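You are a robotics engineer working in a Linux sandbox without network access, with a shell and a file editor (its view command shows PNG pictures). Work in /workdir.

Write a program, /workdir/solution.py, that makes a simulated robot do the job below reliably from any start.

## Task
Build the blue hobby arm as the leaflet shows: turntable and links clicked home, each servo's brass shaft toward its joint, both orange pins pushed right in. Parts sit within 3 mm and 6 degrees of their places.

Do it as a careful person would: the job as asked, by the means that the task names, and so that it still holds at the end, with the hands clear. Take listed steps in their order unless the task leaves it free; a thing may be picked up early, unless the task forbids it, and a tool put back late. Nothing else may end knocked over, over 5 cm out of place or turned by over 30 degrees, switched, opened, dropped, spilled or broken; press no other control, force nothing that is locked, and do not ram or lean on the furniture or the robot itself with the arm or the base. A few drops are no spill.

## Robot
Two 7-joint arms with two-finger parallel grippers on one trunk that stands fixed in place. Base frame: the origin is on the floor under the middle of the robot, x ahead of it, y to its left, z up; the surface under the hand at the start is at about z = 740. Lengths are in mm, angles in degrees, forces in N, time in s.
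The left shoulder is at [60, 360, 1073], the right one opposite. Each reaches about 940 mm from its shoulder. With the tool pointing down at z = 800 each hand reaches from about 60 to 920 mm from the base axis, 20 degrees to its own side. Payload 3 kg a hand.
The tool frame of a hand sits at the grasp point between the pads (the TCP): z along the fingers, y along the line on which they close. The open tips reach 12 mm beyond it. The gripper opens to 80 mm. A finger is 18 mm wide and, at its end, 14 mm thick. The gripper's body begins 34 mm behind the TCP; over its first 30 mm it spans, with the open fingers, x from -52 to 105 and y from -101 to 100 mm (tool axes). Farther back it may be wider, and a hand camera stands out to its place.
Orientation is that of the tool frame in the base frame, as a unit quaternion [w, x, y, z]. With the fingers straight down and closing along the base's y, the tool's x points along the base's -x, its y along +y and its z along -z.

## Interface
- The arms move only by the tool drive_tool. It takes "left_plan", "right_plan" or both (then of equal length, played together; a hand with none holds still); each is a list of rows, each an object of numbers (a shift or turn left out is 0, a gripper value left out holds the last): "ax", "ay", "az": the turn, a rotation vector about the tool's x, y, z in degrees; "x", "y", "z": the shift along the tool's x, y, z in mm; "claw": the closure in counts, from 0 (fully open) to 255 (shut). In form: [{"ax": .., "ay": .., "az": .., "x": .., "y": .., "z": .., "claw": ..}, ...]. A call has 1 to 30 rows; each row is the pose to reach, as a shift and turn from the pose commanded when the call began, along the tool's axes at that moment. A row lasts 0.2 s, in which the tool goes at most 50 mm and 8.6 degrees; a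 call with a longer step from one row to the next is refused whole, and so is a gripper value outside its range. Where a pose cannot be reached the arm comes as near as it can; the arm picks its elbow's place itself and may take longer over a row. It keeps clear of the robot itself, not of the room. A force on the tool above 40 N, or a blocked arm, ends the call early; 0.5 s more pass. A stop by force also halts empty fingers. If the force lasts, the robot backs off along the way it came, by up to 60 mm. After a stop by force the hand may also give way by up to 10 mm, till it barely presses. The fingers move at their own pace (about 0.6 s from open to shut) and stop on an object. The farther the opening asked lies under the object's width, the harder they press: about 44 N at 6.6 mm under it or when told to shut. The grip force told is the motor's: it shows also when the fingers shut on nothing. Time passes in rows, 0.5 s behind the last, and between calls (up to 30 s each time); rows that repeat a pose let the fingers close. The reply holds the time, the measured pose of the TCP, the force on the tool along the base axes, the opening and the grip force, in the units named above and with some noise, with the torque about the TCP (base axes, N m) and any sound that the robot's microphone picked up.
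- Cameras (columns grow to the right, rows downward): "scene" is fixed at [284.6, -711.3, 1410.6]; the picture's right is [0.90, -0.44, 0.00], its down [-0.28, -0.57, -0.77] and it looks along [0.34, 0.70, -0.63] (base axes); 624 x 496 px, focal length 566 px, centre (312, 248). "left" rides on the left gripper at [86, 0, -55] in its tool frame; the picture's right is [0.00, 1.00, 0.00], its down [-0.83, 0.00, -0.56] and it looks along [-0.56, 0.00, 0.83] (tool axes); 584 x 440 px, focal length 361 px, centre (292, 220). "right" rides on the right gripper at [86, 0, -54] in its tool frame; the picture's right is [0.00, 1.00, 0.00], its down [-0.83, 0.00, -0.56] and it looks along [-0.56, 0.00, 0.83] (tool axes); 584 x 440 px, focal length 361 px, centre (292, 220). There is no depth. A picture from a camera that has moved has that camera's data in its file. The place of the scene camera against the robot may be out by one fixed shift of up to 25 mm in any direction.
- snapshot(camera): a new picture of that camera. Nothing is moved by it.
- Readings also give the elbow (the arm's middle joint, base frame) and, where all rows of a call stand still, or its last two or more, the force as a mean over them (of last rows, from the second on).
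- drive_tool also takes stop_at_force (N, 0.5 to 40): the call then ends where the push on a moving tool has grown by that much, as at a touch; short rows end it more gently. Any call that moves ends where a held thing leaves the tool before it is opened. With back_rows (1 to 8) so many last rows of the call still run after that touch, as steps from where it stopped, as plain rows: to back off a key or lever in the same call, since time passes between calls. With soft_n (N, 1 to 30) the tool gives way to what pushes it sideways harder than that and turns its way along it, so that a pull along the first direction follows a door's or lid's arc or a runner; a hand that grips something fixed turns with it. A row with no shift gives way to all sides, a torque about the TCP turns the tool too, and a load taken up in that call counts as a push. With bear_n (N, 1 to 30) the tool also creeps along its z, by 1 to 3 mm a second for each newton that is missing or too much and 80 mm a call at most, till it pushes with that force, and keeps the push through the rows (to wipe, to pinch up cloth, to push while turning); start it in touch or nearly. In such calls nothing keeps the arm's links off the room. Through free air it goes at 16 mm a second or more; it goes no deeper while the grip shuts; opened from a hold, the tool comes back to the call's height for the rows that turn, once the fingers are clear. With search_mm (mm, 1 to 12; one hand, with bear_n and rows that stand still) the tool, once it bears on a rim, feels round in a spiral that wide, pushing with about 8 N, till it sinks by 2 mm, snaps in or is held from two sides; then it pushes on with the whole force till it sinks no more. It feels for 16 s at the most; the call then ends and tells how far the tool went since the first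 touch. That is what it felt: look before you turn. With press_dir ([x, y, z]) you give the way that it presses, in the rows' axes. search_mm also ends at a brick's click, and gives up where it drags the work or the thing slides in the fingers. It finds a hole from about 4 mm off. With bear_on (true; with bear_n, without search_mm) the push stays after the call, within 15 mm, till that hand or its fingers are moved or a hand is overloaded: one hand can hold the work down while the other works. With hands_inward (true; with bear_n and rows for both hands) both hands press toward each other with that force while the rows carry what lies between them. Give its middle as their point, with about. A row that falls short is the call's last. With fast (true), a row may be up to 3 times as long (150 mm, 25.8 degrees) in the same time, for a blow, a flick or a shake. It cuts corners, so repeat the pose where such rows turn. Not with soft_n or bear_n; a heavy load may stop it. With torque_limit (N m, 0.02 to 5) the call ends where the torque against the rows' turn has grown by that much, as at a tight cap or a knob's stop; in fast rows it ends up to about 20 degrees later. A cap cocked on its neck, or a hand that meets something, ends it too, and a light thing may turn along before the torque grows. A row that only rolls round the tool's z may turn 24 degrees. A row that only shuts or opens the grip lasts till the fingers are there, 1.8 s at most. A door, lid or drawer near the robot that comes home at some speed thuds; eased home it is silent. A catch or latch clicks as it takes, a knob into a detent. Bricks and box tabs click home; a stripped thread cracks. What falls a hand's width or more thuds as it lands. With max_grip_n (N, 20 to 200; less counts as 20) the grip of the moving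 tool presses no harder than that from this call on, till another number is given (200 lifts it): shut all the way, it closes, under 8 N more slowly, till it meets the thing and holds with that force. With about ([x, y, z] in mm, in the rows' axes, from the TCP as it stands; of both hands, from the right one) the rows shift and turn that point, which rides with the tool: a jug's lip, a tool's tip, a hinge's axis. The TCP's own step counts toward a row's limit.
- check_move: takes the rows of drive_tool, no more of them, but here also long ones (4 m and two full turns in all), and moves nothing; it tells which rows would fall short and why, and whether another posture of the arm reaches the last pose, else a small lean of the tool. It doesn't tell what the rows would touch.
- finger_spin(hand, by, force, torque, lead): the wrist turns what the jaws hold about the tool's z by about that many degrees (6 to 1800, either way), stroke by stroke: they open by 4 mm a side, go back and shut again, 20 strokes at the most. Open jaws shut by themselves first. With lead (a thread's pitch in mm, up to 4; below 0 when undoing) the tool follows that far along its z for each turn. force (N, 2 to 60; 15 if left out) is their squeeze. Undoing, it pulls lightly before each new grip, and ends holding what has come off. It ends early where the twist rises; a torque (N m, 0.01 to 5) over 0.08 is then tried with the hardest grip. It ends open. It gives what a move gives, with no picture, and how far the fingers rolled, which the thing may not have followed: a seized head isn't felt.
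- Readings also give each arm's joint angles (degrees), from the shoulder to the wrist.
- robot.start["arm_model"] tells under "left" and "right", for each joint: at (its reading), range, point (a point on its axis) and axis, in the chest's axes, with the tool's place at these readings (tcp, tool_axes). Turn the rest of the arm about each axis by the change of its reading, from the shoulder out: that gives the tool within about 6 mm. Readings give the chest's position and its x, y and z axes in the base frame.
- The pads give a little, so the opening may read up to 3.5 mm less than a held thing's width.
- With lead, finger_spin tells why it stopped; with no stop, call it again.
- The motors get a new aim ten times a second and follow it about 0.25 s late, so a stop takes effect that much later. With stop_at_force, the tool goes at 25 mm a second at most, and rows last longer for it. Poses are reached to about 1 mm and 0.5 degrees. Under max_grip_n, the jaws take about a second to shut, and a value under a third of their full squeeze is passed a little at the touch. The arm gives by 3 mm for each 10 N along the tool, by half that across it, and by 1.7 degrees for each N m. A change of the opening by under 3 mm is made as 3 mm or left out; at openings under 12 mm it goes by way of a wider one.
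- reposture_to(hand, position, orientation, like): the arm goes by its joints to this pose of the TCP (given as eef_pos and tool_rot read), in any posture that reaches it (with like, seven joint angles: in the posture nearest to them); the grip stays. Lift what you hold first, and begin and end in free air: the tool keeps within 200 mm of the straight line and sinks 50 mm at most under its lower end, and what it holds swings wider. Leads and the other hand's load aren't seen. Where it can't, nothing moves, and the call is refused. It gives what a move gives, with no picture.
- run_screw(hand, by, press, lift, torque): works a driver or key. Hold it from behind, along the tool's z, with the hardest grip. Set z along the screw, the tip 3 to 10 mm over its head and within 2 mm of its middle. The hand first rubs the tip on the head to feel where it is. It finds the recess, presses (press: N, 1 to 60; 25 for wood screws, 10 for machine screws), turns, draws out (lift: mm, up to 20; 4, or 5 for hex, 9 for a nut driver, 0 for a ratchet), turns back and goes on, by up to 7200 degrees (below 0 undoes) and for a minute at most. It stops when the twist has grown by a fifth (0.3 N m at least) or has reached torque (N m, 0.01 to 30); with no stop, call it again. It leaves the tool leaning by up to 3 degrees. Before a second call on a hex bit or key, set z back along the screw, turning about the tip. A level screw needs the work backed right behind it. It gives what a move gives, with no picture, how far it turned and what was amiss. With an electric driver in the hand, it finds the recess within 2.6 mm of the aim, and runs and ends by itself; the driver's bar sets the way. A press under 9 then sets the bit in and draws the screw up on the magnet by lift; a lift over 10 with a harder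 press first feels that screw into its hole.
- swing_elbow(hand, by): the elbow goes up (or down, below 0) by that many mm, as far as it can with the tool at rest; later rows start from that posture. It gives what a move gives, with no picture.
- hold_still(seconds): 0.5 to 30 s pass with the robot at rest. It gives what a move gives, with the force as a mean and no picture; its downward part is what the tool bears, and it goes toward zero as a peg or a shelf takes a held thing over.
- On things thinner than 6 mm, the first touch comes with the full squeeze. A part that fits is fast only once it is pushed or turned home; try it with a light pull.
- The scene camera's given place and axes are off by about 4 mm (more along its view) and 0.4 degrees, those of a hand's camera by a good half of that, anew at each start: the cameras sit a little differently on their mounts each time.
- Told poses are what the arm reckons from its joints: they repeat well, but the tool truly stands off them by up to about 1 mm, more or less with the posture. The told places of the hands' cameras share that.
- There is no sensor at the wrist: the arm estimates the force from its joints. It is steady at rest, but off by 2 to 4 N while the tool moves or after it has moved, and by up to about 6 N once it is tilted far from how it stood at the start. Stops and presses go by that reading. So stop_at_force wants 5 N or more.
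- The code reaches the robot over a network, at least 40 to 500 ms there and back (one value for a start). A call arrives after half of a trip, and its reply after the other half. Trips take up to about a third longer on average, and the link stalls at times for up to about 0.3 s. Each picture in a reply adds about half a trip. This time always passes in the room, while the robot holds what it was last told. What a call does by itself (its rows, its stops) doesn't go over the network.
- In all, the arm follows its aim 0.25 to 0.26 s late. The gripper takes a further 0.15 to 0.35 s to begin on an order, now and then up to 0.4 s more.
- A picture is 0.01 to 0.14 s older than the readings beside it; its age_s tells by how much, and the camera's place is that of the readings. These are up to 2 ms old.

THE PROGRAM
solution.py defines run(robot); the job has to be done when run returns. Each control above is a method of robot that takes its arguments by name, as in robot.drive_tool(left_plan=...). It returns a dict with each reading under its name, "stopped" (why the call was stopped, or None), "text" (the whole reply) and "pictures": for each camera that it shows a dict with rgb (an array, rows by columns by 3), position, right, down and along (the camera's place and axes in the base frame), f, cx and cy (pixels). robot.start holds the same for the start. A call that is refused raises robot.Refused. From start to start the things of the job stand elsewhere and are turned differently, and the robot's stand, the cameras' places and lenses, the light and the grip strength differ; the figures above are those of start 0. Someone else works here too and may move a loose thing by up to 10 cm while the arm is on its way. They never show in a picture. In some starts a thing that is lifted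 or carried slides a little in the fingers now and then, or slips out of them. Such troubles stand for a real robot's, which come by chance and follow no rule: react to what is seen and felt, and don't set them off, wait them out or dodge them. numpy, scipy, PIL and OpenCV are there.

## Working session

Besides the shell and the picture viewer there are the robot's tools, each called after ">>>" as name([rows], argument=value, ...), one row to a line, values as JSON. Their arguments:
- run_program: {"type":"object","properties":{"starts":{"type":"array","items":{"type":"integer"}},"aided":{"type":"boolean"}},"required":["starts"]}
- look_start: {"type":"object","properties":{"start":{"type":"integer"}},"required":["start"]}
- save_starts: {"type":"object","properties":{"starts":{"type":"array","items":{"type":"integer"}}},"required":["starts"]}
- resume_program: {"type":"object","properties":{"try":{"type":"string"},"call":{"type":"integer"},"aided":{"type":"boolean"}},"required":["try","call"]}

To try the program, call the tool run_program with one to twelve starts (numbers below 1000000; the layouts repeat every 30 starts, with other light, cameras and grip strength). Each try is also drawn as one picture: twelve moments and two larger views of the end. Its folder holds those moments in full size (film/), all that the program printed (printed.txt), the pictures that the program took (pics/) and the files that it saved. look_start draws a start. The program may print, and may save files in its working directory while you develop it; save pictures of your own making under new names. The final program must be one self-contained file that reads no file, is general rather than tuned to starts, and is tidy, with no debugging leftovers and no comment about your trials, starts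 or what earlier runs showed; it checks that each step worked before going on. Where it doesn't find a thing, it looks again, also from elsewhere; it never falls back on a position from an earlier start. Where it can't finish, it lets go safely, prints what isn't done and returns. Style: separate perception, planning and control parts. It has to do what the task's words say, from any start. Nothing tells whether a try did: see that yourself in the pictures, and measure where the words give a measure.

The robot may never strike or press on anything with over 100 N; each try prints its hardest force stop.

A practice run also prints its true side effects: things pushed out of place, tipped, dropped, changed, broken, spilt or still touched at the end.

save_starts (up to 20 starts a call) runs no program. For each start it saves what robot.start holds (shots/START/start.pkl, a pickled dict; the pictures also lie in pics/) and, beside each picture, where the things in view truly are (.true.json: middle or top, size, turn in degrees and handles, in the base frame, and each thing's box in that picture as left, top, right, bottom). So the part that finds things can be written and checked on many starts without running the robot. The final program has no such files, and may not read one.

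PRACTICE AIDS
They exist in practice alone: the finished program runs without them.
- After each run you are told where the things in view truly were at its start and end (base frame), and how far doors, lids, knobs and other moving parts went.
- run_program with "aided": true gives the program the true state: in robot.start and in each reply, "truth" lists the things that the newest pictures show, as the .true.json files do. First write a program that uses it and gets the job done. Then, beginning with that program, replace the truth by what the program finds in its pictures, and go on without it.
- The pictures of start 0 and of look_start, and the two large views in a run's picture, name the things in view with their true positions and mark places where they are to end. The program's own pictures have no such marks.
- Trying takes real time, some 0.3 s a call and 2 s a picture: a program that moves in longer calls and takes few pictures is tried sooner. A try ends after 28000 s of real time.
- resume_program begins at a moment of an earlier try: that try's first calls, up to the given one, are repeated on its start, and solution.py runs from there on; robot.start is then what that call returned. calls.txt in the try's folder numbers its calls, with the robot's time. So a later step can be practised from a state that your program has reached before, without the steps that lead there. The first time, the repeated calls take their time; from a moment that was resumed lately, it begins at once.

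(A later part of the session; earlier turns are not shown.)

```bash
cd /workdir && cat src/a_head.py src/b_geometry.py src/c_kit.py
```

```text
"""Builds the blue hobby arm of the leaflet with a two-armed robot.

The file has five parts: geometry, the kit's shapes, perception, planning and
control. Lengths are in mm, forces in N and angles in degrees unless a name
says otherwise. A pose is a 4 x 4 matrix.
"""
import math
from functools import cached_property, lru_cache

import cv2
import numpy as np
from scipy import ndimage
from scipy.sparse.csgraph import dijkstra
from scipy.spatial import ConvexHull, cKDTree
from scipy.spatial.transform import Rotation


# ============================================================== GEOMETRY

X, Y, Z = np.eye(3)


def unit(v):
    v = np.asarray(v, float)
    return v / np.maximum(np.linalg.norm(v, axis=-1, keepdims=True), 1e-12)


def pose(rotation=None, position=(0, 0, 0)):
    out = np.eye(4)
    if rotation is not None:
        out[:3, :3] = rotation
    out[:3, 3] = position
    return out


def shift(*offset):
    return pose(None, np.ravel(offset))


def turn(axis, degrees):
    return pose(Rotation.from_rotvec(unit(axis) * math.radians(degrees)).as_matrix())


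def inverse(poses):
    out = np.zeros_like(poses)
    back = np.swapaxes(poses[..., :3, :3], -1, -2)
    out[..., :3, :3] = back
    out[..., :3, 3] = -(back @ poses[..., :3, 3:])[..., 0]
    out[..., 3, 3] = 1
    return out


def apply(poses, points):
    """One point or n points, moved by one pose or by each of several."""
    places = poses[..., :3, 3] if points.ndim == 1 else poses[..., None, :3, 3]
    return points @ np.swapaxes(poses[..., :3, :3], -1, -2) + places


def nudged(start, steps, centre):
    """Poses shifted by the first three numbers of a step and turned about a centre by the rest (radians)."""
    spins = Rotation.from_rotvec(steps[..., 3:].reshape(-1, 3)).as_matrix().reshape(steps.shape[:-1] + (3, 3))
    places = centre + steps[..., :3] + (spins @ (start[..., :3, 3] - centre)[..., None])[..., 0]
    out = np.tile(np.eye(4), places.shape[:-1] + (1, 1))
    out[..., :3, :3], out[..., :3, 3] = spins @ start[..., :3, :3], places
    return out


def step_between(a, b, centre):
    """The step that nudges pose a to pose b."""
    move = b @ inverse(a)
    return np.concatenate([apply(move, centre) - centre, Rotation.from_matrix(move[:3, :3]).as_rotvec()])


def angle_between(a, b):
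    """The turn from one pose to another."""
    trace = (a[..., :3, :3] * b[..., :3, :3]).sum((-1, -2))
    return np.degrees(np.arccos(np.clip((trace - 1) / 2, -1, 1)))


def blend(a, b, share):
    """The pose that lies a share of the straight way from a to b."""
    spin = Rotation.from_matrix(a[:3, :3].T @ b[:3, :3]).as_rotvec()
    return pose(a[:3, :3] @ Rotation.from_rotvec(spin * share).as_matrix(),
                a[:3, 3] + (b[:3, 3] - a[:3, 3]) * share)


def spread(points, count):
    """Indices of so many of the points, as far apart as can be."""
    chosen, distance = [0], np.full(len(points), np.inf)
    while len(chosen) < min(count, len(points)):
        distance = np.minimum(distance, np.linalg.norm(points - points[chosen[-1]], axis=1))
        chosen.append(int(distance.argmax()))
    return np.array(chosen)


def circle(radius, count, phase=0.0):
    angles = (np.arange(count) + phase) * 2 * np.pi / count
    return radius * np.stack([np.cos(angles), np.sin(angles)], 1)


def sphere(count):
    """Evenly spread directions."""
    heights, angles = 1 - (2 * np.arange(count) + 1) / count, np.arange(count) * np.pi * (3 - math.sqrt(5))
    radii = np.sqrt(1 - heights ** 2)
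    return np.stack([radii * np.cos(angles), radii * np.sin(angles), heights], 1)


def lifted(outline, height):
    return np.column_stack([outline, np.full(len(outline), float(height))])


class Solid:
    """A convex body between two parallel outlines, with the lines that it shows."""

    def __init__(self, bottom, top, colour, lines=(), barrels=()):
        self.bottom, self.top, self.colour = bottom, top, colour
        self.lines, self.barrels, self.corners = list(lines), list(barrels), np.vstack([bottom, top])
        along = np.roll(bottom, -1, 0) - bottom
        up = unit(np.cross(along[0], along[1]))
        self.normals = np.vstack([unit(np.cross(along, top - bottom)), -up, up])
        self.offsets = (self.normals * np.vstack([bottom, bottom[:1], top[:1]])).sum(1)

    def moved(self, frame):
        return Solid(apply(frame, self.bottom), apply(frame, self.top), self.colour,
                     [apply(frame, line) for line in self.lines],
                     [(apply(frame, ends), radius) for ends, radius in self.barrels])

    def faces(self):
        count = len(self.bottom)
        sides = [np.array([self.bottom[i], self.bottom[(i + 1) % count],
                           self.top[(i + 1) % count], self.top[i]]) for i in range(count)]
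        return sides + [self.bottom, self.top]


def closed(points):
    return np.vstack([points, points[:1]])


def prism(outline, low, high, colour):
    bottom, top = lifted(outline, low), lifted(outline, high)
    lines = [closed(bottom), closed(top)] + [np.array(pair) for pair in zip(bottom, top)]
    return [Solid(bottom, top, colour, lines)]


def box(xs, ys, zs, colour):
    """A box; each extent is a pair of limits or a width about the origin."""
    (x0, x1), (y0, y1), (z0, z1) = [sorted(e) if np.ndim(e) else (-e / 2, e / 2) for e in (xs, ys, zs)]
    return prism(np.array([[x0, y0], [x1, y0], [x1, y1], [x0, y1]], float), z0, z1, colour)


def rim(radius, height):
    return closed(lifted(circle(radius, 72), height))


def rod(radius, low, high, colour, tip_radius=None, sides=16):
    tip = radius if tip_radius is None else tip_radius
    barrels = [(np.array([low * Z, high * Z]), radius)] if tip_radius is None else []
    return [Solid(lifted(circle(radius, sides), low), lifted(circle(tip, sides), high), colour,
                  [rim(radius, low), rim(tip, high)], barrels)]


def tube(inner, outer, low, high, colour, sides=16):
    near, far = circle(inner / math.cos(math.pi / sides), sides), circle(outer, sides)
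    outlines = [np.array([near[i - 1], far[i - 1], far[i], near[i]]) for i in range(sides)]
    solids = [Solid(lifted(outline, low), lifted(outline, high), colour) for outline in outlines]
    solids[0].lines = [rim(radius, height) for radius in (inner, outer) for height in (low, high)]
    solids[0].barrels = [(np.array([low * Z, high * Z]), outer)]
    return solids


def walls(outer_x, outer_y, inner_x, inner_y, zs, colour):
    """The four walls of a socket."""
    ox, oy, ix, iy = [e if np.ndim(e) else (-e / 2, e / 2) for e in (outer_x, outer_y, inner_x, inner_y)]
    return (box((ox[0], ix[0]), oy, zs, colour) + box((ix[1], ox[1]), oy, zs, colour)
            + box(ix, (oy[0], iy[0]), zs, colour) + box(ix, (iy[1], oy[1]), zs, colour))


def placed(frame, solids):
    return [solid.moved(frame) for solid in solids]


UPRIGHT = pose(np.array([X, Z, -Y]).T)


def plate(outline, ys, colour):
    """A plate between two values of y, from its outline in x and z."""
    return placed(UPRIGHT, prism(np.array(outline, float), -max(ys), -min(ys), colour))


def cheek(width, low, centre, ys, colour, hole_colour):
    """An upright plate with a round top and a pin hole in its middle."""
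    arc = circle(width / 2, 24)[:13] + (0, centre)
    body = plate(np.vstack([[(-width / 2, low), (width / 2, low)], arc]), ys, colour)
    hole = placed(shift(0, 0, centre) @ UPRIGHT, rod(4.4, -max(ys) - 0.02, -min(ys) + 0.02, hole_colour, sides=8))
    body[0].lines, hole[0].barrels = body[0].lines[:4], []
    return body + hole


class Shape:
    """A rigid thing: a union of convex solids."""

    def __init__(self, solids):
        self.solids = solids
        self.normals = np.vstack([s.normals for s in solids]).astype(np.float32)
        self.offsets = np.concatenate([s.offsets for s in solids]).astype(np.float32)
        self.firsts = np.cumsum([0] + [len(s.offsets) for s in solids[:-1]])
        self.corners = np.vstack([s.corners for s in solids])
        self.low, self.high = self.corners.min(0), self.corners.max(0)
        self.centre = (self.low + self.high) / 2
        self.radius = np.linalg.norm(self.corners - self.centre, axis=1).max()
        self.segments = np.vstack([np.stack([line[:-1], line[1:]], 1) for s in solids for line in s.lines])
        self.barrels = [barrel for s in solids for barrel in s.barrels]

    def depths(self, points):
        """How far each point lies outside each solid (below 0: inside)."""
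        above = points.astype(np.float32) @ self.normals.T - self.offsets
        return np.maximum.reduceat(above, self.firsts, axis=1)

    def depth(self, points):
        return self.depths(points).min(1)

    def gap(self, points, limit):
        """Like depth, but no more than the limit, which makes it much faster."""
        out = np.full(points.shape[:-1], limit, np.float32)
        near = ((points > self.low - limit) & (points < self.high + limit)).all(-1)
        close = points[near]
        if len(close):
            batches = np.array_split(close, len(close) // 20000 + 1)
            out[near] = np.minimum(np.concatenate([self.depth(batch) for batch in batches]), limit)
        return out

    def hits(self, eye, points, shrink=0.0):
        """Where the rays from the eye first enter the shape, as shares of the
        way to the points (inf: nowhere), and which solid they enter."""
        gap = self.offsets - np.float32(shrink) - self.normals @ eye.astype(np.float32)
        rate = (points - eye).astype(np.float32) @ self.normals.T
        rate[np.abs(rate) < 1e-6] = 1e-6
        share = gap / rate
        enter = np.maximum.reduceat(np.where(rate < 0, share, np.float32(0)), self.firsts, axis=1)
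        leave = np.minimum.reduceat(np.where(rate > 0, share, np.float32(np.inf)), self.firsts, axis=1)
        enter[enter >= leave] = np.inf
        return enter.min(1), enter.argmin(1)

    @cached_property
    def crease_marks(self):
        """Points about 1.5 mm apart on the real creases: segment numbers and shares."""
        lengths = np.linalg.norm(self.segments[:, 1] - self.segments[:, 0], axis=1)
        ends = np.cumsum(lengths)
        at = np.arange(0.75, ends[-1], 1.5)
        index = np.searchsorted(ends, at)
        share = 1 - (ends[index] - at) / lengths[index]
        points, tangents = self.on_segments(index, share)
        side = unit(np.cross(tangents, [0.53, 0.31, 0.79]))
        around = circle(0.45, 24, 0.5)
        probes = points[:, None] + around[:, :1] * side[:, None] + around[:, 1:] * np.cross(tangents, side)[:, None]
        depths = np.vstack([self.depths(part) for part in np.array_split(probes.reshape(-1, 3), 24)])
        inside = (depths.min(1) < 0).reshape(-1, 24)
        colours = np.array([s.colour for s in self.solids])[depths.argmin(1)].reshape(-1, 24)
        filled = inside.sum(1)
        two_colours = np.where(inside, colours, -1).max(1) != np.where(inside, colours, 99).min(1)
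        real = (filled < 23) & ((np.abs(filled - 12) > 1) | two_colours)
        for i, j in sorted(cKDTree(points).query_pairs(0.8)):
            if real[i] and abs(tangents[i] @ tangents[j]) > 0.9:
                real[j] = False
        return index[real], share[real]

    def on_segments(self, index, share):
        start, end = self.segments[index, 0], self.segments[index, 1]
        return start + (end - start) * share[:, None], unit(end - start)

    @cached_property
    def creases(self):
        return self.on_segments(*self.crease_marks)

    def contours(self, eye):
        """Points and tangents of the lines along which round walls turn away from the eye."""
        points, tangents = [np.zeros((0, 3))], [np.zeros((0, 3))]
        for (start, end), radius in self.barrels:
            axis = unit(end - start)
            out = eye - start - axis * ((eye - start) @ axis)
            near = min(radius / max(np.linalg.norm(out), 1e-6), 1.0)
            count = int(np.linalg.norm(end - start) / 1.5 + 0.25)
            spine = start + (end - start) * ((np.arange(count) + 0.5) / max(count, 1))[:, None]
            for sign in (-1, 1):
                side = near * unit(out) + sign * math.sqrt(1 - near ** 2) * np.cross(axis, unit(out))
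                points.append(spine + radius * side)
                tangents.append(np.tile(axis, (count, 1)))
        return np.vstack(points), np.vstack(tangents)

    def skin(self, spacing):
        """Points on the outer surface, about so far apart, with normals and colours."""
        points, normals, colours = [], [], []
        for solid in self.solids:
            for face, normal in zip(solid.faces(), solid.normals):
                u = unit(face[1] - face[0])
                axes = np.array([u, np.cross(normal, u)])
                flat = (face - face[0]) @ axes.T
                ticks = [lo + (hi - lo) * (np.arange(n) + 0.5) / n for lo, hi in zip(flat.min(0), flat.max(0))
                         for n in [max(1, round((hi - lo) / spacing))]]
                grid = face[0] + np.stack(np.meshgrid(*ticks), -1).reshape(-1, 2) @ axes
                grid = grid[(grid @ solid.normals.T - solid.offsets).max(1) < 1e-3]
                points.append(grid)
                normals.append(np.tile(normal, (len(grid), 1)))
                colours.append(np.full(len(grid), solid.colour))
        points, normals, colours = np.vstack(points), np.vstack(normals), np.concatenate(colours)
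        outer = self.depth(points + 0.2 * normals) > 0
        return points[outer], normals[outer], colours[outer]


# ================================================= THE KIT AND THE HANDS
# In a part's own frame z is up, x is the way that the finished arm points and
# y runs along the pins. A pin's own z runs from its head to its tip.

TABLE = 740.0
WOOD, BLUE, NAVY, BLACK, ORANGE, GREY, WHITE, BRASS, METAL, OTHER = range(10)


class Kind:
    """A sort of thing. A site is a place for the pads: (middle, closing axis, width, cost)."""

    def __init__(self, name, solids, sites=(), turns=1, reversible=False, upright=False):
        self.name, self.shape, self.sites, self.upright = name, Shape(solids), sites, upright
        self.half_turns = [shift(self.shape.centre) @ turn(axis, 180) @ shift(-self.shape.centre) for axis in (X, Y, Z)]
        self.symmetries = np.array([side @ turn(Z, 360 * i / turns) for i in range(turns)
                                    for side in [np.eye(4)] + self.half_turns[:reversible]])

    @cached_property
    def skin(self):
        return self.shape.skin(max(2.5, self.shape.radius / 25))

    @cached_property
    def patches(self):
        """Some points of the skin for each of its colours."""
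        colours = self.skin[2]
        groups = [np.flatnonzero(colours == colour) for colour in set(colours) - {OTHER}]
        chosen = np.concatenate([group[spread(self.skin[0][group], 250)] for group in groups])
        return [part[chosen] for part in self.skin]

    @cached_property
    def probes(self):
        """A few points just off the skin."""
        points, normals, _ = self.skin
        return (points + 0.5 * normals)[spread(points, 48)]

    @cached_property
    def mass_centre(self):
        inner = np.random.default_rng(0).uniform(self.shape.low, self.shape.high, (20000, 3))
        return inner[self.shape.depth(inner) < 0].mean(0)

    def laid(self, ups):
        """Poses on a level top at z = 0 with these directions up, less those that are alike."""
        kept = []
        for up, apart in ups:
            if all((self.symmetries[:, :3, :3] @ up @ old).max() < math.cos(math.radians(min(apart, spacing)))
                   for old, spacing in kept):
                kept.append((up, apart))
        turned = [pose(Rotation.align_vectors([Z], [up])[0].as_matrix()) for up, _ in kept]
        return np.array([shift(0, 0, -apply(rest, self.shape.corners)[:, 2].min()) @ rest for rest in turned])

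    @cached_property
    def rests(self):
        """The poses in which it lies still on a level top, and first the one in which it is used."""
        centre, ups = self.mass_centre, [(Z, 6)]
        faces = np.unique(ConvexHull(self.shape.corners).equations.round(3), axis=0)
        for face in faces[np.argsort(-(faces[:, :3] @ centre + faces[:, 3]))]:
            foot = centre - face[:3] * (face[:3] @ centre + face[3])
            if (faces[:, :3] @ foot + faces[:, 3]).max() < 0.02 and not self.upright:
                ups.append((unit(-face[:3]), 14))
        return self.laid(ups)

    @cached_property
    def firm_rests(self):
        """The rests from which it does not tip easily."""
        firm = []
        for rest in self.rests:
            corners, centre = apply(rest, self.shape.corners), apply(rest, self.mass_centre)
            feet = corners[corners[:, 2] < 0.4, None, :2] + circle(0.1, 4)
            edges = ConvexHull(feet.reshape(-1, 2)).equations
            firm.append(-(edges[:, :2] @ centre[:2] + edges[:, 2]).max() > 0.2 * centre[2])
        return self.rests[firm]

    @cached_property
    def leanings(self):
        """Poses in which it may lean on something."""
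        return self.laid([(up, 9) for up in sphere(60 + round(1.5 * self.shape.radius))])

    def apart(self, a, b):
        """How far the shape's corners lie apart at the most, between a pose and each of some others."""
        corners = self.shape.low + (self.shape.high - self.shape.low) * np.array(list(np.ndindex(2, 2, 2)))
        moved = apply(b, corners)[..., None, :, :] - apply(a @ self.symmetries, corners)
        return np.linalg.norm(moved, axis=-1).max(-1).min(-1)


class Thing:
    """One thing of a kind, at a pose."""

    def __init__(self, kind, where):
        self.kind, self.pose = kind, where

    @property
    def body(self):
        return self.kind.shape, self.pose

    @property
    def centre(self):
        return apply(self.pose, self.kind.shape.centre)

    @property
    def probes(self):
        return apply(self.pose, self.kind.probes)


def base_solids():
    solids = rod(45.9, 0, 4.2, BLUE, sides=32) + tube(14.6, 17.4, 4, 10.9, BLUE)
    post = box((23.05, 33.3), 11.8, (4, 19.9), BLUE) + box((29.7, 33.3), 11.8, (19.9, 23.8), BLUE)
    for angle in (45, 135, 225, 315):
        solids += placed(turn(Z, angle), post)
    for x in (-39, 39):
        solids += placed(shift(x, 0, 0), rod(3.8, 4, 6.8, METAL, sides=8))
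    return solids


def clevis(floor):
    """Two cheeks with the socket for a link's tenon between them."""
    solids = []
    for side in (-1, 1):
        solids += cheek(31.7, floor, floor + 30, (side * 7.47, side * 12.88), BLUE, OTHER)
        solids += box((side * 10.47, side * 15.85), 14.94, (floor, floor + 17.85), BLUE)
    return solids


def tenon():
    body, hole = cheek(19.85, 0.6, 30, (-6.9, 6.9), BLUE, OTHER)
    return [body, hole]


def slotted(length, slot, width):
    """A beam along z with a slot through it."""
    solids = box(width, 13.8, (0, slot[0]), BLUE)
    for side in (-1, 1):
        solids += box((side * 2.28, side * width / 2), 13.8, slot, BLUE)
    return solids + (box(width, 13.8, (slot[1], length), BLUE) if length > slot[1] else [])


def turntable_solids():
    return (rod(41.8, 0.2, 5.8, BLUE, sides=32) + placed(shift(0, -15.82, 0), clevis(5.9))
            + walls(26.8, (-3, 38.25), 21.05, (0.38, 35.4), (5.8, 14.75), BLUE))


def upper_arm_solids():
    head = (box(31.7, 25.76, (79.05, 88), BLUE) + clevis(88) + box(18.6, (12.88, 42.8), (95.1, 98), BLUE)
            + walls(18.6, (12.88, 42.8), 13.05, (16.03, 39.98), (98, 106.85), BLUE))
    beam = placed(shift(3.1, 0, 40) @ turn(Y, 27.85), slotted(50, (11.9, 50), 16.65))
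    return tenon() + beam + placed(shift(28, 0, 0), head)


def forearm_solids():
    beam = placed(shift(5, 0, 31.05) @ turn(Y, 90), slotted(65.1, (12.9, 57), 15.75))
    wrist = (box(18.35, 16.55, (21.2, 25), BLUE) + walls(18.35, 16.55, 12.9, 10.9, (25, 39), BLUE)
             + box((9.17, 25.45), 16.55, (21.2, 32.95), BLUE))
    return tenon() + beam + placed(shift(79.27, 0, 0), wrist)


def finger_socket(floor, colour):
    return (walls(15.4, 15.4, 9.93, 9.93, (floor, floor + 10), colour)
            + box((7.7, 16.9), 13.7, (floor, floor + 10), colour))


def palm_solids():
    solids = (box(12, 10, (1.5, 14.4), BLUE) + box((-7.9, 10.7), 17.9, (14.4, 18.9), BLUE)
              + box((10.7, 26.45), 23.5, (11.8, 18.9), BLUE) + box((10.65, 35.45), 59.75, (8.1, 11.8), BLUE)
              + box((-6.85, 15.8), 11.3, (18.9, 36.3), NAVY) + box((-4, 13), 9.3, (35.5, 36.35), WHITE))
    for y in (-22, 22):
        solids += placed(shift(18.55, y, 0), finger_socket(11.8, BLUE))
    return solids


def finger_solids():
    return (box(9, 9, (1.5, 10.1), BLUE) + box((-6.7, 16.75), 12.6, (10.1, 25.3), BLUE)
            + box((16.75, 47.7), 3.7, (10.1, 25.3), BLUE))


def servo_solids(size, label, shaft, colour):
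    """A servo with its label on top and its brass shaft toward -y."""
    (width, length, height), (level, radius, out) = size, shaft
    boss = rod(2 * radius, length / 2, length / 2 + 1.2, colour, sides=8)
    return (box(width, length, (0, height), colour) + box(*label, (height - 1, height + 0.05), WHITE)
            + placed(shift(0, 0, level) @ UPRIGHT, boss + rod(radius, length / 2 + 1.2, out, BRASS, sides=8)))


def pin_solids():
    return (prism(circle(7.97 / math.cos(math.pi / 8), 8, 0.5), -16, 0, ORANGE)
            + rod(3.95, 0, 23.2, ORANGE, sides=8) + rod(3.95, 23.2, 25, ORANGE, tip_radius=2.5, sides=8))


def link_stand_solids():
    solids = box(320, 56, (0, 5), GREY) + box((42, 56), 14, (5, 26), GREY) + box((134, 147), 17, (5, 13), GREY)
    for x, top in ((-132.5, 23), (-30, 21)):
        solids += placed(shift(x, 0, 0), walls(27, 21, 21, 15, (5, top), GREY))
    return solids + placed(shift(122, 0, 0), walls(18.6, 16.8, 13, 11, (5, 15), GREY))


def finger_stand_solids():
    return box(62, 84, (0, 5), GREY) + [solid for y in (-24, 24)
                                        for solid in placed(shift(-15, y, 0), finger_socket(5, GREY))]


def leaflet_solids():
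    """A sheet that leans back, toward +y, over its foot plate."""
    wedge = plate([(0, 0), (193, 0), (135, 265)], (-210, 210), WHITE)[0]
    (foot, back, top), (far_foot, far_back, far_top) = wedge.bottom, wedge.top
    wedge.lines = [np.array([back, foot, top, far_top, far_foot, far_back]), np.array([foot, far_foot])]
    return placed(turn(Z, 90), [wedge])


LEAFLET = Kind("leaflet", leaflet_solids(), upright=True)
BASE = Kind("base", base_solids(), turns=2, upright=True)
LINK_STAND = Kind("link stand", link_stand_solids(), upright=True)
FINGER_STAND = Kind("finger stand", finger_stand_solids(), upright=True)
MOTOR = Kind("base motor",
             rod(13.95, 0.5, 18.4, METAL) + rod(4.3, 18.4, 20.4, METAL, sides=8) + rod(2.45, 20.4, 29.6, BRASS, sides=8),
             [((0, 0, 18), Y, 28, 0), ((0, 0, 13), Y, 28, 1)], turns=24)
RING = Kind("ring bearing",
            tube(22, 24, 0, 9.9, METAL) + tube(24, 26.9, 0, 9.9, BLACK) + tube(26.9, 28.85, 0, 9.9, METAL),
            [((0, 0, 11), Y, 58, 0)], turns=24, reversible=True)
TURNTABLE = Kind("turntable", turntable_solids(),
                 [((0, -15.8, 36), Y, 26, 0), ((0, -15.8, 42), Y, 26, 0.3), ((0, -15.8, 20), X, 32, 1)])
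LARGE_SERVO = Kind("large servo", servo_solids((19.5, 33.5, 39.7), (14.1, (-10, 13.9)), (29.8, 2.8, 19), BLACK),
                   [((0, 2, 29), X, 20, 0), ((0, 0, 20), X, 20, 0.5), ((0, 0, 14), Y, 34, 2), ((0, 0, 20), Z, 40, 2)])
SMALL_SERVO = Kind("small servo", servo_solids((11.65, 22.75, 23.4), (8.5, (-6.1, 10.1)), (17.5, 1.75, 13.9), NAVY),
                   [((0, 1, 20.5), X, 12, 0), ((0, 0, 12), X, 12, 1), ((0, 0, 11.7), Z, 24, 2), ((0, -1, 14), Y, 26, 3)])
ACROSS_BEAM = turn(Y, 27.85)[:3, 0]
UPPER_ARM = Kind("upper arm", upper_arm_solids(),
                 [((x, 0, z), Y, 14, 0) for x, z in ((10, 53), (13.5, 60), (17, 66))]
                 + [((x, 0, z), ACROSS_BEAM, 17, 0.5) for x, z in ((10, 53), (15, 62))]
                 + [((28, 0, z), Y, 26, 0.5) for z in (85, 120)] + [((28, 0, z), X, 32, 1) for z in (90, 112)]
                 + [((0, 0, z), axis, width, 1) for z in (10, 24) for axis, width in ((Y, 14), (X, 20))]
                 + [((28, 34, 101), X, 19, 2), ((28, 34, 101), Z, 12, 2), ((28, 15, 101), Y, 56, 2)])
FOREARM = Kind("forearm", forearm_solids(),
               [((x, 0, 32), Y, 14, x / 40) for x in (16, 27, 40, 55)] + [((x, 0, 29), Y, 17, 2.5) for x in (79, 96)]
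               + [((x, 0, 31), Z, 16, x / 40) for x in (23, 35, 47, 58)]
               + [((79, 0, 30.1), Z, 18, 2.5), ((99, 0, 27), Z, 12, 3), ((0, 0, 10), X, 20, 1), ((0, 0, 14), Y, 14, 1)])
PALM = Kind("gripper palm", palm_solids(),
            [((2, 0, 33), Y, 11.6, 0), ((4.5, 0, 32), X, 23, 0.5), ((22, 0, 17), Y, 60, 1.5)]
            + [((23, y, 17), X, 25, 2.5) for y in (-24, 24)] + [((22, y, 15), Z, 14, 2.5) for y in (-24, 24)])
FINGER = Kind("gripper finger", finger_solids(),
              [((10, 0, 21), Y, 13, 0), ((0, 0, 19), Y, 13, 0.3), ((38, 0, 18), Y, 4, 3), ((20.5, 0, 19), X, 55, 3),
               ((30, 0, 17.7), Z, 15.5, 2), ((41, 0, 17.7), Z, 15.5, 2.5), ((15, 0, 17.7), Z, 15.5, 2)])
PIN = Kind("joint pin", pin_solids(), [((0, 0, -10), Y, 16, 0), ((-4, 0, -10), Y, 16, 0.2)], turns=8)


class Step:
    """A step of the leaflet: a part goes along its way into a seat on an earlier part, by so many mm.
    The jaws can take it to within the shortfall; the fingertips push on the button."""

    def __init__(self, kind, parent, seat, depth, button, way=-Z, shortfall=0.0):
        self.kind, self.parent, self.seat, self.depth = kind, parent, seat, depth
        self.button, self.way, self.shortfall = np.array(button, float), way, shortfall


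ALONG_Y = turn(X, -90)
STEPS = [Step(MOTOR, BASE, shift(0, 0, 5), 6, (0, 0, 29.6)),
         Step(RING, BASE, shift(0, 0, 20), 4, (0, 25, 10)),
         Step(TURNTABLE, BASE, shift(0, 0, 30), 4, (0, -10, 52)),
         Step(LARGE_SERVO, TURNTABLE, shift(0, 17.9, 6), 9, (0, 3, 40)),
         Step(UPPER_ARM, TURNTABLE, shift(0, -15.82, 6), 18, (28, 0, 134)),
         Step(PIN, TURNTABLE, shift(0, -28.8, 36) @ ALONG_Y, 25, (0, 0, -16), way=Z, shortfall=6),
         Step(FOREARM, UPPER_ARM, shift(28, 0, 88), 18, (2, 0, 40)),
         Step(PIN, UPPER_ARM, shift(28, -13, 118) @ ALONG_Y, 25, (0, 0, -16), way=Z, shortfall=6),
         Step(SMALL_SERVO, UPPER_ARM, shift(28, 28, 98), 9, (0, 3, 23.4)),
         Step(PALM, FOREARM, shift(79.27, 0, 25), 14, (2, 0, 36.3)),
         Step(FINGER, PALM, shift(18.55, 22, 12), 10, (0, 0, 25.3)),
         Step(FINGER, PALM, shift(18.55, -22, 12), 10, (0, 0, 25.3))]

PAD_MIDDLE = 2.6


def jaw_solids(opening):
    knee = np.array([(8, -6), (10, -34), (26, -34), (26, -22), (14.5, -4)]) + (opening / 2, 0)
    jaw = (box(17.6, (opening / 2, opening / 2 + 14), (-6.5, 11.7), OTHER)
           + placed(turn(Z, 90), plate(knee, (-10.5, 10.5), OTHER)))
    return jaw + placed(turn(Z, 180), jaw)


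def body_solids():
    """The gripper's body with its box, its camera and the wrist behind it."""
    return (plate([(-32, -95), (32, -95), (21, -34), (-21, -34)], (-102, 102), OTHER)
            + box(70, 204, (-155, -95), OTHER) + rod(48, -262, -100, OTHER, sides=8)
            + box((-52, -20), 36, (-82, -44), OTHER) + box((20, 80), 14, (-98, -70), OTHER)
            + plate([(74, -65), (86, -85), (114, -69), (101, -46)], (-15, 15), OTHER))


@lru_cache(None)
def jaw_shape(opening):
    return Shape(jaw_solids(opening))


@lru_cache(None)
def hand_shape(opening):
    return Shape(jaw_solids(opening) + body_solids())


@lru_cache(None)
def hand_points(opening):
    """Points on a hand, and the room that each of them needs."""
    jaws, body = jaw_shape(opening), Shape(body_solids())
    tips = np.vstack([jaws.corners, jaws.skin(4.5)[0]])
    front, back = np.vstack([body.corners, body.creases[0][::5], body.skin(9)[0]]), body.skin(22)[0]
    front, back = front[front[:, 2] > -62], np.vstack([body.corners, body.creases[0][::12], back])
    back = back[back[:, 2] <= -62]
    room = np.concatenate([np.full(len(part), need) for part, need in ((tips, 1.2), (front, 4), (back, 8))])
    return np.vstack([tips, front, back]).astype(np.float32), room
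```

```bash
cd /workdir && cat src/d_view.py src/e_fit.py
```

```text
# ============================================================ PERCEPTION

GAMMA = 2.2


def told_camera(picture):
    """The pose of a picture's camera: x right, y down, z along."""
    axes = np.array([picture["right"], picture["down"], picture["along"]]).T
    return pose(Rotation.from_matrix(axes).as_matrix(), picture["position"])


def wood_colour(pictures):
    """The table's colour in one camera's pictures."""
    pixels = np.vstack([picture[::4, ::4].reshape(-1, 3) for picture in pictures]).astype(float)
    red, green, blue = pixels.T
    return np.median(pixels[(red > 1.2 * blue) & (red < 1.4 * green) & (red > 60)], 0)


def widened(mask, pixels):
    size = 2 * round(pixels) + 1
    return cv2.dilate(mask.astype(np.uint8), cv2.getStructuringElement(cv2.MORPH_ELLIPSE, (size, size))) > 0


class Rig:
    """What is known of one hand: how its camera sits and shows the table's
    colour, and how far its arm's readings are off."""

    def __init__(self, told_mount):
        self.told_mount, self.mount, self.offset, self.wood = told_mount, told_mount.copy(), np.zeros(3), None

    def true_tool(self, told):
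        return shift(-self.offset) @ told


class View:
    """One picture of a hand's camera. The screens are the bodies of the robot and its load that may be in it."""

    def __init__(self, picture, rig, opening, screens=()):
        self.rgb, self.focal, self.rig, self.opening = picture["rgb"], picture["f"], rig, round(opening)
        self.centre = np.array([picture["cx"], picture["cy"]]) - 0.5
        self.height, self.width = self.rgb.shape[:2]
        self.told_tool, self.screens = told_camera(picture) @ inverse(rig.told_mount), list(screens)
        self.settle()

    def settle(self):
        """Takes over the rig's latest calibration."""
        self.tool = self.rig.true_tool(self.told_tool)
        self.camera = self.tool @ self.rig.mount

    def correct(self, change):
        self.tool, self.camera = change @ self.tool, change @ self.camera

    @property
    def eye(self):
        return self.camera[:3, 3]

    @property
    def jaws(self):
        return jaw_shape(self.opening), self.tool

    @cached_property
    def light(self):
        """The smoothed picture in linear light, where edges lie at their true places."""
        return cv2.GaussianBlur((self.rgb.astype(np.float32) / 255) ** GAMMA, (0, 0), 0.7)

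    @cached_property
    def colours(self):
        """The colour class of every pixel, judged against the table's colour."""
        logs = np.log(cv2.GaussianBlur(self.rgb.astype(np.float32), (0, 0), 0.8) + 6) - np.log(self.rig.wood + 6)
        red, blue, level = logs[..., 0] - logs[..., 1], logs[..., 2] - logs[..., 1], logs[..., 1]
        rules = [(BLUE, (red < -0.38) & (blue > 0.3)), (NAVY, (blue > 0.5) & (red < 0.1)),
                 (ORANGE, (red > 0.2) & (red < 0.9) & (blue < -0.3)), (OTHER, (np.abs(red) > 0.38) | (blue > 0.5)),
                 (BRASS, blue < -0.28), (BLACK, level < -0.85), (WOOD, red - blue > -0.19), (WHITE, level > 0.1)]
        return np.select([rule for _, rule in rules], [colour for colour, _ in rules], GREY).astype(np.uint8)

    @cached_property
    def clear(self):
        """The pixels that the robot does not hide."""
        return ~widened(self.silhouette([self.jaws] + self.screens), 7)

    @cached_property
    def scale(self):
        """The size of every pixel near the table; 0 where its ray does not go down."""
        pixels = np.stack(np.meshgrid(np.arange(self.width), np.arange(self.height)), -1)
        sinking = -self.rays(pixels)[..., 2].astype(np.float32)
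        return np.where(sinking > 0.15, (self.eye[2] - TABLE - 10) / self.focal / np.maximum(sinking, 0.15), 0)

    def project(self, points):
        local = (points - self.eye) @ self.camera[:3, :3]
        depth = np.maximum(local[..., 2], 1.0)
        return local[..., :2] / depth[..., None] * self.focal + self.centre, depth

    def rays(self, pixels):
        flat = (pixels - self.centre) / self.focal
        return np.concatenate([flat, np.ones(flat.shape[:-1] + (1,))], -1) @ self.camera[:3, :3].T

    def covers(self, pixels, border=0):
        return ((pixels[..., 0] >= border) & (pixels[..., 0] <= self.width - 1 - border)
                & (pixels[..., 1] >= border) & (pixels[..., 1] <= self.height - 1 - border))

    def at(self, image, pixels):
        columns, rows = np.clip(np.rint(pixels), 0, (self.width - 1, self.height - 1)).astype(int).T
        return image[rows, columns]

    def on_level(self, image, corner, cell, counts):
        """An image as it falls on a level grid with its first cell at the corner."""
        lens = np.array([[self.focal, 0, self.centre[0]], [0, self.focal, self.centre[1]], Z])
        mapping = lens @ self.camera[:3, :3].T @ np.array([cell * X, cell * Y, corner - self.eye]).T
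        return cv2.warpPerspective(image, mapping, tuple(counts), flags=cv2.INTER_NEAREST | cv2.WARP_INVERSE_MAP)

    def silhouette(self, bodies):
        mask = np.zeros((self.height, self.width), np.uint8)
        for shape, where in bodies:
            into_camera = inverse(self.camera) @ where
            for solid in shape.solids:
                corners = apply(into_camera, solid.corners)
                front, behind = corners[corners[:, 2] >= 10], corners[corners[:, 2] < 10]
                if len(front) and len(behind):
                    way = behind - front[:, None]
                    cuts = front[:, None] + way * (10 - front[:, None, 2:]) / way[..., 2:]
                    front = np.vstack([front, cuts.reshape(-1, 3)])
                if len(front):
                    pixels = front[:, :2] / front[:, 2:] * self.focal + self.centre
                    cv2.fillConvexPoly(mask, cv2.convexHull(np.rint(pixels * 4).astype(np.int32)), 1, shift=2)
        return mask > 0

    def shows(self, shape, where, points, bodies):
        """Which points on a shape (in its frame) are in the picture and hidden by nothing."""
        world = apply(where, points)
        seen = self.covers(self.project(world)[0], 3)
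        for body, place, shrink in ([(shape, where, 0.15), (*self.jaws, -1.2)]
                                    + [(*screen, -1.5) for screen in self.screens] + [(*b, 0.1) for b in bodies]):
            eye, local = apply(inverse(place), self.eye), apply(inverse(place), world[seen])
            way = unit(local - eye)
            near = np.linalg.norm(np.cross(body.centre - eye, way), axis=1) < body.radius + 2
            if near.any():
                seen[np.flatnonzero(seen)[near]] = body.hits(eye, local[near], shrink)[0] > 1
        return seen

    def lines(self, shape, where, bodies):
        """Points and tangents (in the shape's frame) of the lines that it shows in this picture."""
        eye = apply(inverse(where), self.eye)
        stride = max(1, round(1.8 * np.linalg.norm(eye - shape.centre) / self.focal))
        points, tangents = [np.vstack(pair)[::stride] for pair in zip(shape.creases, shape.contours(eye))]
        end_on = np.abs((unit(points - eye) * tangents).sum(1)) > 0.97
        seen = self.shows(shape, where, points, bodies) & ~end_on
        return points[seen], tangents[seen]

    def across(self, points, tangents):
        """Pixels of points on lines, the lines' normals in the picture, and how
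        a point's shift in space moves it along that normal (pixels per mm)."""
        pixels, depth = self.project(points)
        along = unit(self.project(points + 0.1 * tangents)[0] - pixels)
        normals = np.stack([-along[:, 1], along[:, 0]], 1)
        tilt = -(normals * (pixels - self.centre)).sum(1)
        gain = np.column_stack([normals * self.focal, tilt]) / depth[:, None]
        return pixels, normals, gain @ self.camera[:3, :3].T

    def edges_near(self, pixels, normals, reach):
        """Offset along each normal of the likeliest edge, and its contrast per pixel."""
        span = math.ceil(2 * reach) + 2
        steps = np.arange(-span, span + 1) / 2
        along = np.stack([normals[:, 1], -normals[:, 0]], 1)
        line = pixels[:, None] + normals[:, None] * steps[:, None]
        profile = sum(cv2.remap(self.light, (line + side * along[:, None]).astype(np.float32), None,
                                cv2.INTER_LINEAR, borderMode=cv2.BORDER_REPLICATE) for side in (-1.2, 0, 1.2)) / 3
        slope = np.linalg.norm(profile[:, 2:] - profile[:, :-2], axis=2)
        levels = 255 * profile ** (1 / GAMMA)
        contrast = np.linalg.norm(levels[:, 3:-1] - levels[:, 1:-3], axis=2)
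        before, here, after = slope[:, :-2], slope[:, 1:-1], slope[:, 2:]
        places = steps[2:-2]
        merit = np.where((here >= before) & (here > after), np.sqrt(contrast) * np.exp(-(places / reach) ** 2), 0)
        rows, best = np.arange(len(pixels)), merit.argmax(1)
        before, here, after = before[rows, best], here[rows, best], after[rows, best]
        fine = 0.25 * (before - after) / np.minimum(before - 2 * here + after, -1e-9)
        return places[best] + np.clip(fine, -0.5, 0.5), np.where(merit[rows, best] > 0, contrast[rows, best], 0)


# How the pictures show each colour of the kit.
SHOWN_AS = {BLUE: (BLUE,), NAVY: (NAVY, BLACK), BLACK: (BLACK,), ORANGE: (ORANGE,), GREY: (GREY, WHITE, BLACK),
            WHITE: (WHITE, GREY), METAL: (WHITE, GREY), BRASS: (BRASS, ORANGE, WOOD)}
VIEW_WOBBLE = np.array([0.35] * 3 + [math.radians(0.12)] * 3)
FREE = np.array([30.0] * 3 + [0.5] * 3)
ON_TABLE = np.array([30, 30, 0.02, 1e-4, 1e-4, 0.5])


class Sighting:
    """The lines of a thing in one view. The view may be off by a little: its wobble."""

    def __init__(self, view, kind, where, bodies):
        self.view, self.shape, self.wobble = view, kind.shape, np.zeros(6)
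        self.points, self.tangents = view.lines(kind.shape, where, bodies)

    def match(self, where, reach):
        """Finds the picture's edges within reach (pixels) of the lines."""
        centre = apply(where, self.shape.centre)
        seen_at = nudged(where, self.wobble, centre)
        points = apply(seen_at, self.points)
        pixels, normals, gain = self.view.across(points, self.tangents @ seen_at[:3, :3].T)
        self.rates = np.hstack([gain, np.cross(points - centre, gain)])
        self.misses, self.contrast = self.view.edges_near(pixels, normals, reach)
        self.offsets = self.misses + self.rates @ self.wobble
        self.tolerance = np.maximum(0.35 * np.linalg.norm(gain, axis=1), 0.8)

    def equations(self, step, reach, wobble):
        """The robust normal equations for a step of the thing, with the wobble worked out."""
        self.misses = self.offsets - self.rates @ (step + self.wobble)
        weights = np.clip((self.contrast - 2) / 14, 0, 1) / (1 + (self.misses / (0.25 * reach)) ** 2) ** 2
        weighted = self.rates.T * (weights / (0.3 * reach + 0.4) ** 2)
        normal, right = weighted @ self.rates, weighted @ self.offsets
        yielding = np.linalg.inv(normal + np.diag(wobble ** -2))
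        self.wobble = yielding @ (right - normal @ step)
        return normal - normal @ yielding @ normal, right - normal @ yielding @ right

    def support(self):
        """The share of the lines that lie on an edge."""
        return np.mean(np.clip((self.contrast - 2) / 4, 0, 1) * np.exp(-(self.misses / self.tolerance) ** 2))


def sightings(kind, where, views, bodies):
    found = [Sighting(view, kind, where, bodies) for view in views]
    return [sighting for sighting in found if len(sighting.points) >= 12]


def refine(kind, guess, views, bodies, slack=None, reach=3.0, wobble=VIEW_WOBBLE,
           shares=(1, 0.7, 0.5, 0.35, 0.2, 0)):
    """The pose that lays a thing's lines on the pictures' edges, and its sightings.
    The slack is how far the guess may be off (six spreads or their covariance), the reach is in mm."""
    slack = (ON_TABLE if kind.upright else FREE) if slack is None else slack
    stiffness = np.diag(slack ** -2.0) if slack.ndim == 1 else np.linalg.inv(slack)
    where, seen, moved = guess, [], np.inf
    for share in shares:
        centre = apply(where, kind.shape.centre)
        if moved > 1.2:
            seen, moved = sightings(kind, where, views, bodies), 0
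        if not seen:
            return guess, []
        reaches = [max(share * reach * s.view.focal / np.linalg.norm(centre - s.view.eye), 1.5) for s in seen]
        for sighting, pixels in zip(seen, reaches):
            sighting.match(where, pixels)
        step, back = np.zeros(6), step_between(where, guess, centre)
        for ease in (3, 1.5, 1):
            normals, rights = zip(*[s.equations(step, ease * pixels, wobble) for s, pixels in zip(seen, reaches)])
            step = np.linalg.solve(sum(normals) + stiffness, sum(rights) + stiffness @ back)
        where = nudged(where, step, centre)
        moved += np.linalg.norm(step[:3]) + np.linalg.norm(step[3:]) * kind.shape.radius
    return where, seen


def evidence(seen):
    """The share of the lines in some sightings that fits, and their count."""
    counts = [len(sighting.points) for sighting in seen]
    return sum(sighting.support() * count for sighting, count in zip(seen, counts)) / max(sum(counts), 1), sum(counts)


def likeness(kind, where, views, bodies):
    """How much of a thing's visible surface has the right colour in the pictures; small patches count for more."""
    points, normals, colours = kind.patches
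    right, seen = np.zeros(len(points)), np.zeros(len(points))
    for view in views:
        facing = (unit(apply(inverse(where), view.eye) - points) * normals).sum(1)
        telling = (facing > 0.2) & ((colours != METAL) | (normals @ where[2, :3] > 0.6))
        telling[telling] = view.shows(kind.shape, where, points[telling], bodies)
        shown = view.at(view.colours, view.project(apply(where, points))[0])
        fits = sum((colours == colour) & np.isin(shown, SHOWN_AS[colour]) for colour in set(colours))
        right, seen = right + telling * facing * fits, seen + telling * facing
    right, seen = np.bincount(colours, right), np.bincount(colours, seen) + 1e-9
    return float(np.average(right / seen, weights=np.sqrt(seen)))


def calibrate(base, views):
    """Finds how the cameras sit and how far the arms' readings are off, from views of the base."""
    rigs = list(dict.fromkeys(view.rig for view in views))
    rig_slack = np.array([2, 2, 4] + [math.radians(0.25)] * 3 + [0.6] * 3)
    stiffness = np.diag(np.concatenate([ON_TABLE] + [rig_slack] * len(rigs)) ** -2.0)
    for reach in (5, 4, 3, 2.5, 2, 1.5, 1, 0.6, 0):
        seen, maps, reaches = sightings(BASE, base.pose, views, []), [], []
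        for sighting in seen:
            view, first = sighting.view, 6 + 9 * rigs.index(sighting.view.rig)
            axes, lever = view.camera[:3, :3], base.centre - view.eye
            rates = np.eye(6, len(stiffness))
            rates[:3, first:first + 9] = np.hstack([-axes, -np.cross(axes.T, lever).T, np.eye(3)])
            rates[3:, first + 3:first + 6] = -axes
            maps.append(rates)
            reaches.append(max(reach * view.focal / np.linalg.norm(lever), 2))
            sighting.match(base.pose, reaches[-1])
        back = np.concatenate([np.zeros(6)] + [
            [*step_between(inverse(rig.told_mount), inverse(rig.mount), np.zeros(3)), *-rig.offset] for rig in rigs])
        step = np.zeros(len(stiffness))
        for ease in (3, 1.5, 1):
            normal, right = stiffness.copy(), stiffness @ back
            for sighting, rates, pixels in zip(seen, maps, reaches):
                own_normal, own_right = sighting.equations(rates @ step, ease * pixels, VIEW_WOBBLE)
                normal, right = normal + rates.T @ own_normal @ rates, right + rates.T @ own_right
            step = np.linalg.solve(normal, right)
        base.pose = nudged(base.pose, step[:6], base.centre)
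        for rig, change in zip(rigs, step[6:].reshape(-1, 9)):
            rig.mount, rig.offset = rig.mount @ nudged(np.eye(4), change[:6], np.zeros(3)), rig.offset + change[6:]
        for view in views:
            view.settle()
    return seen
```

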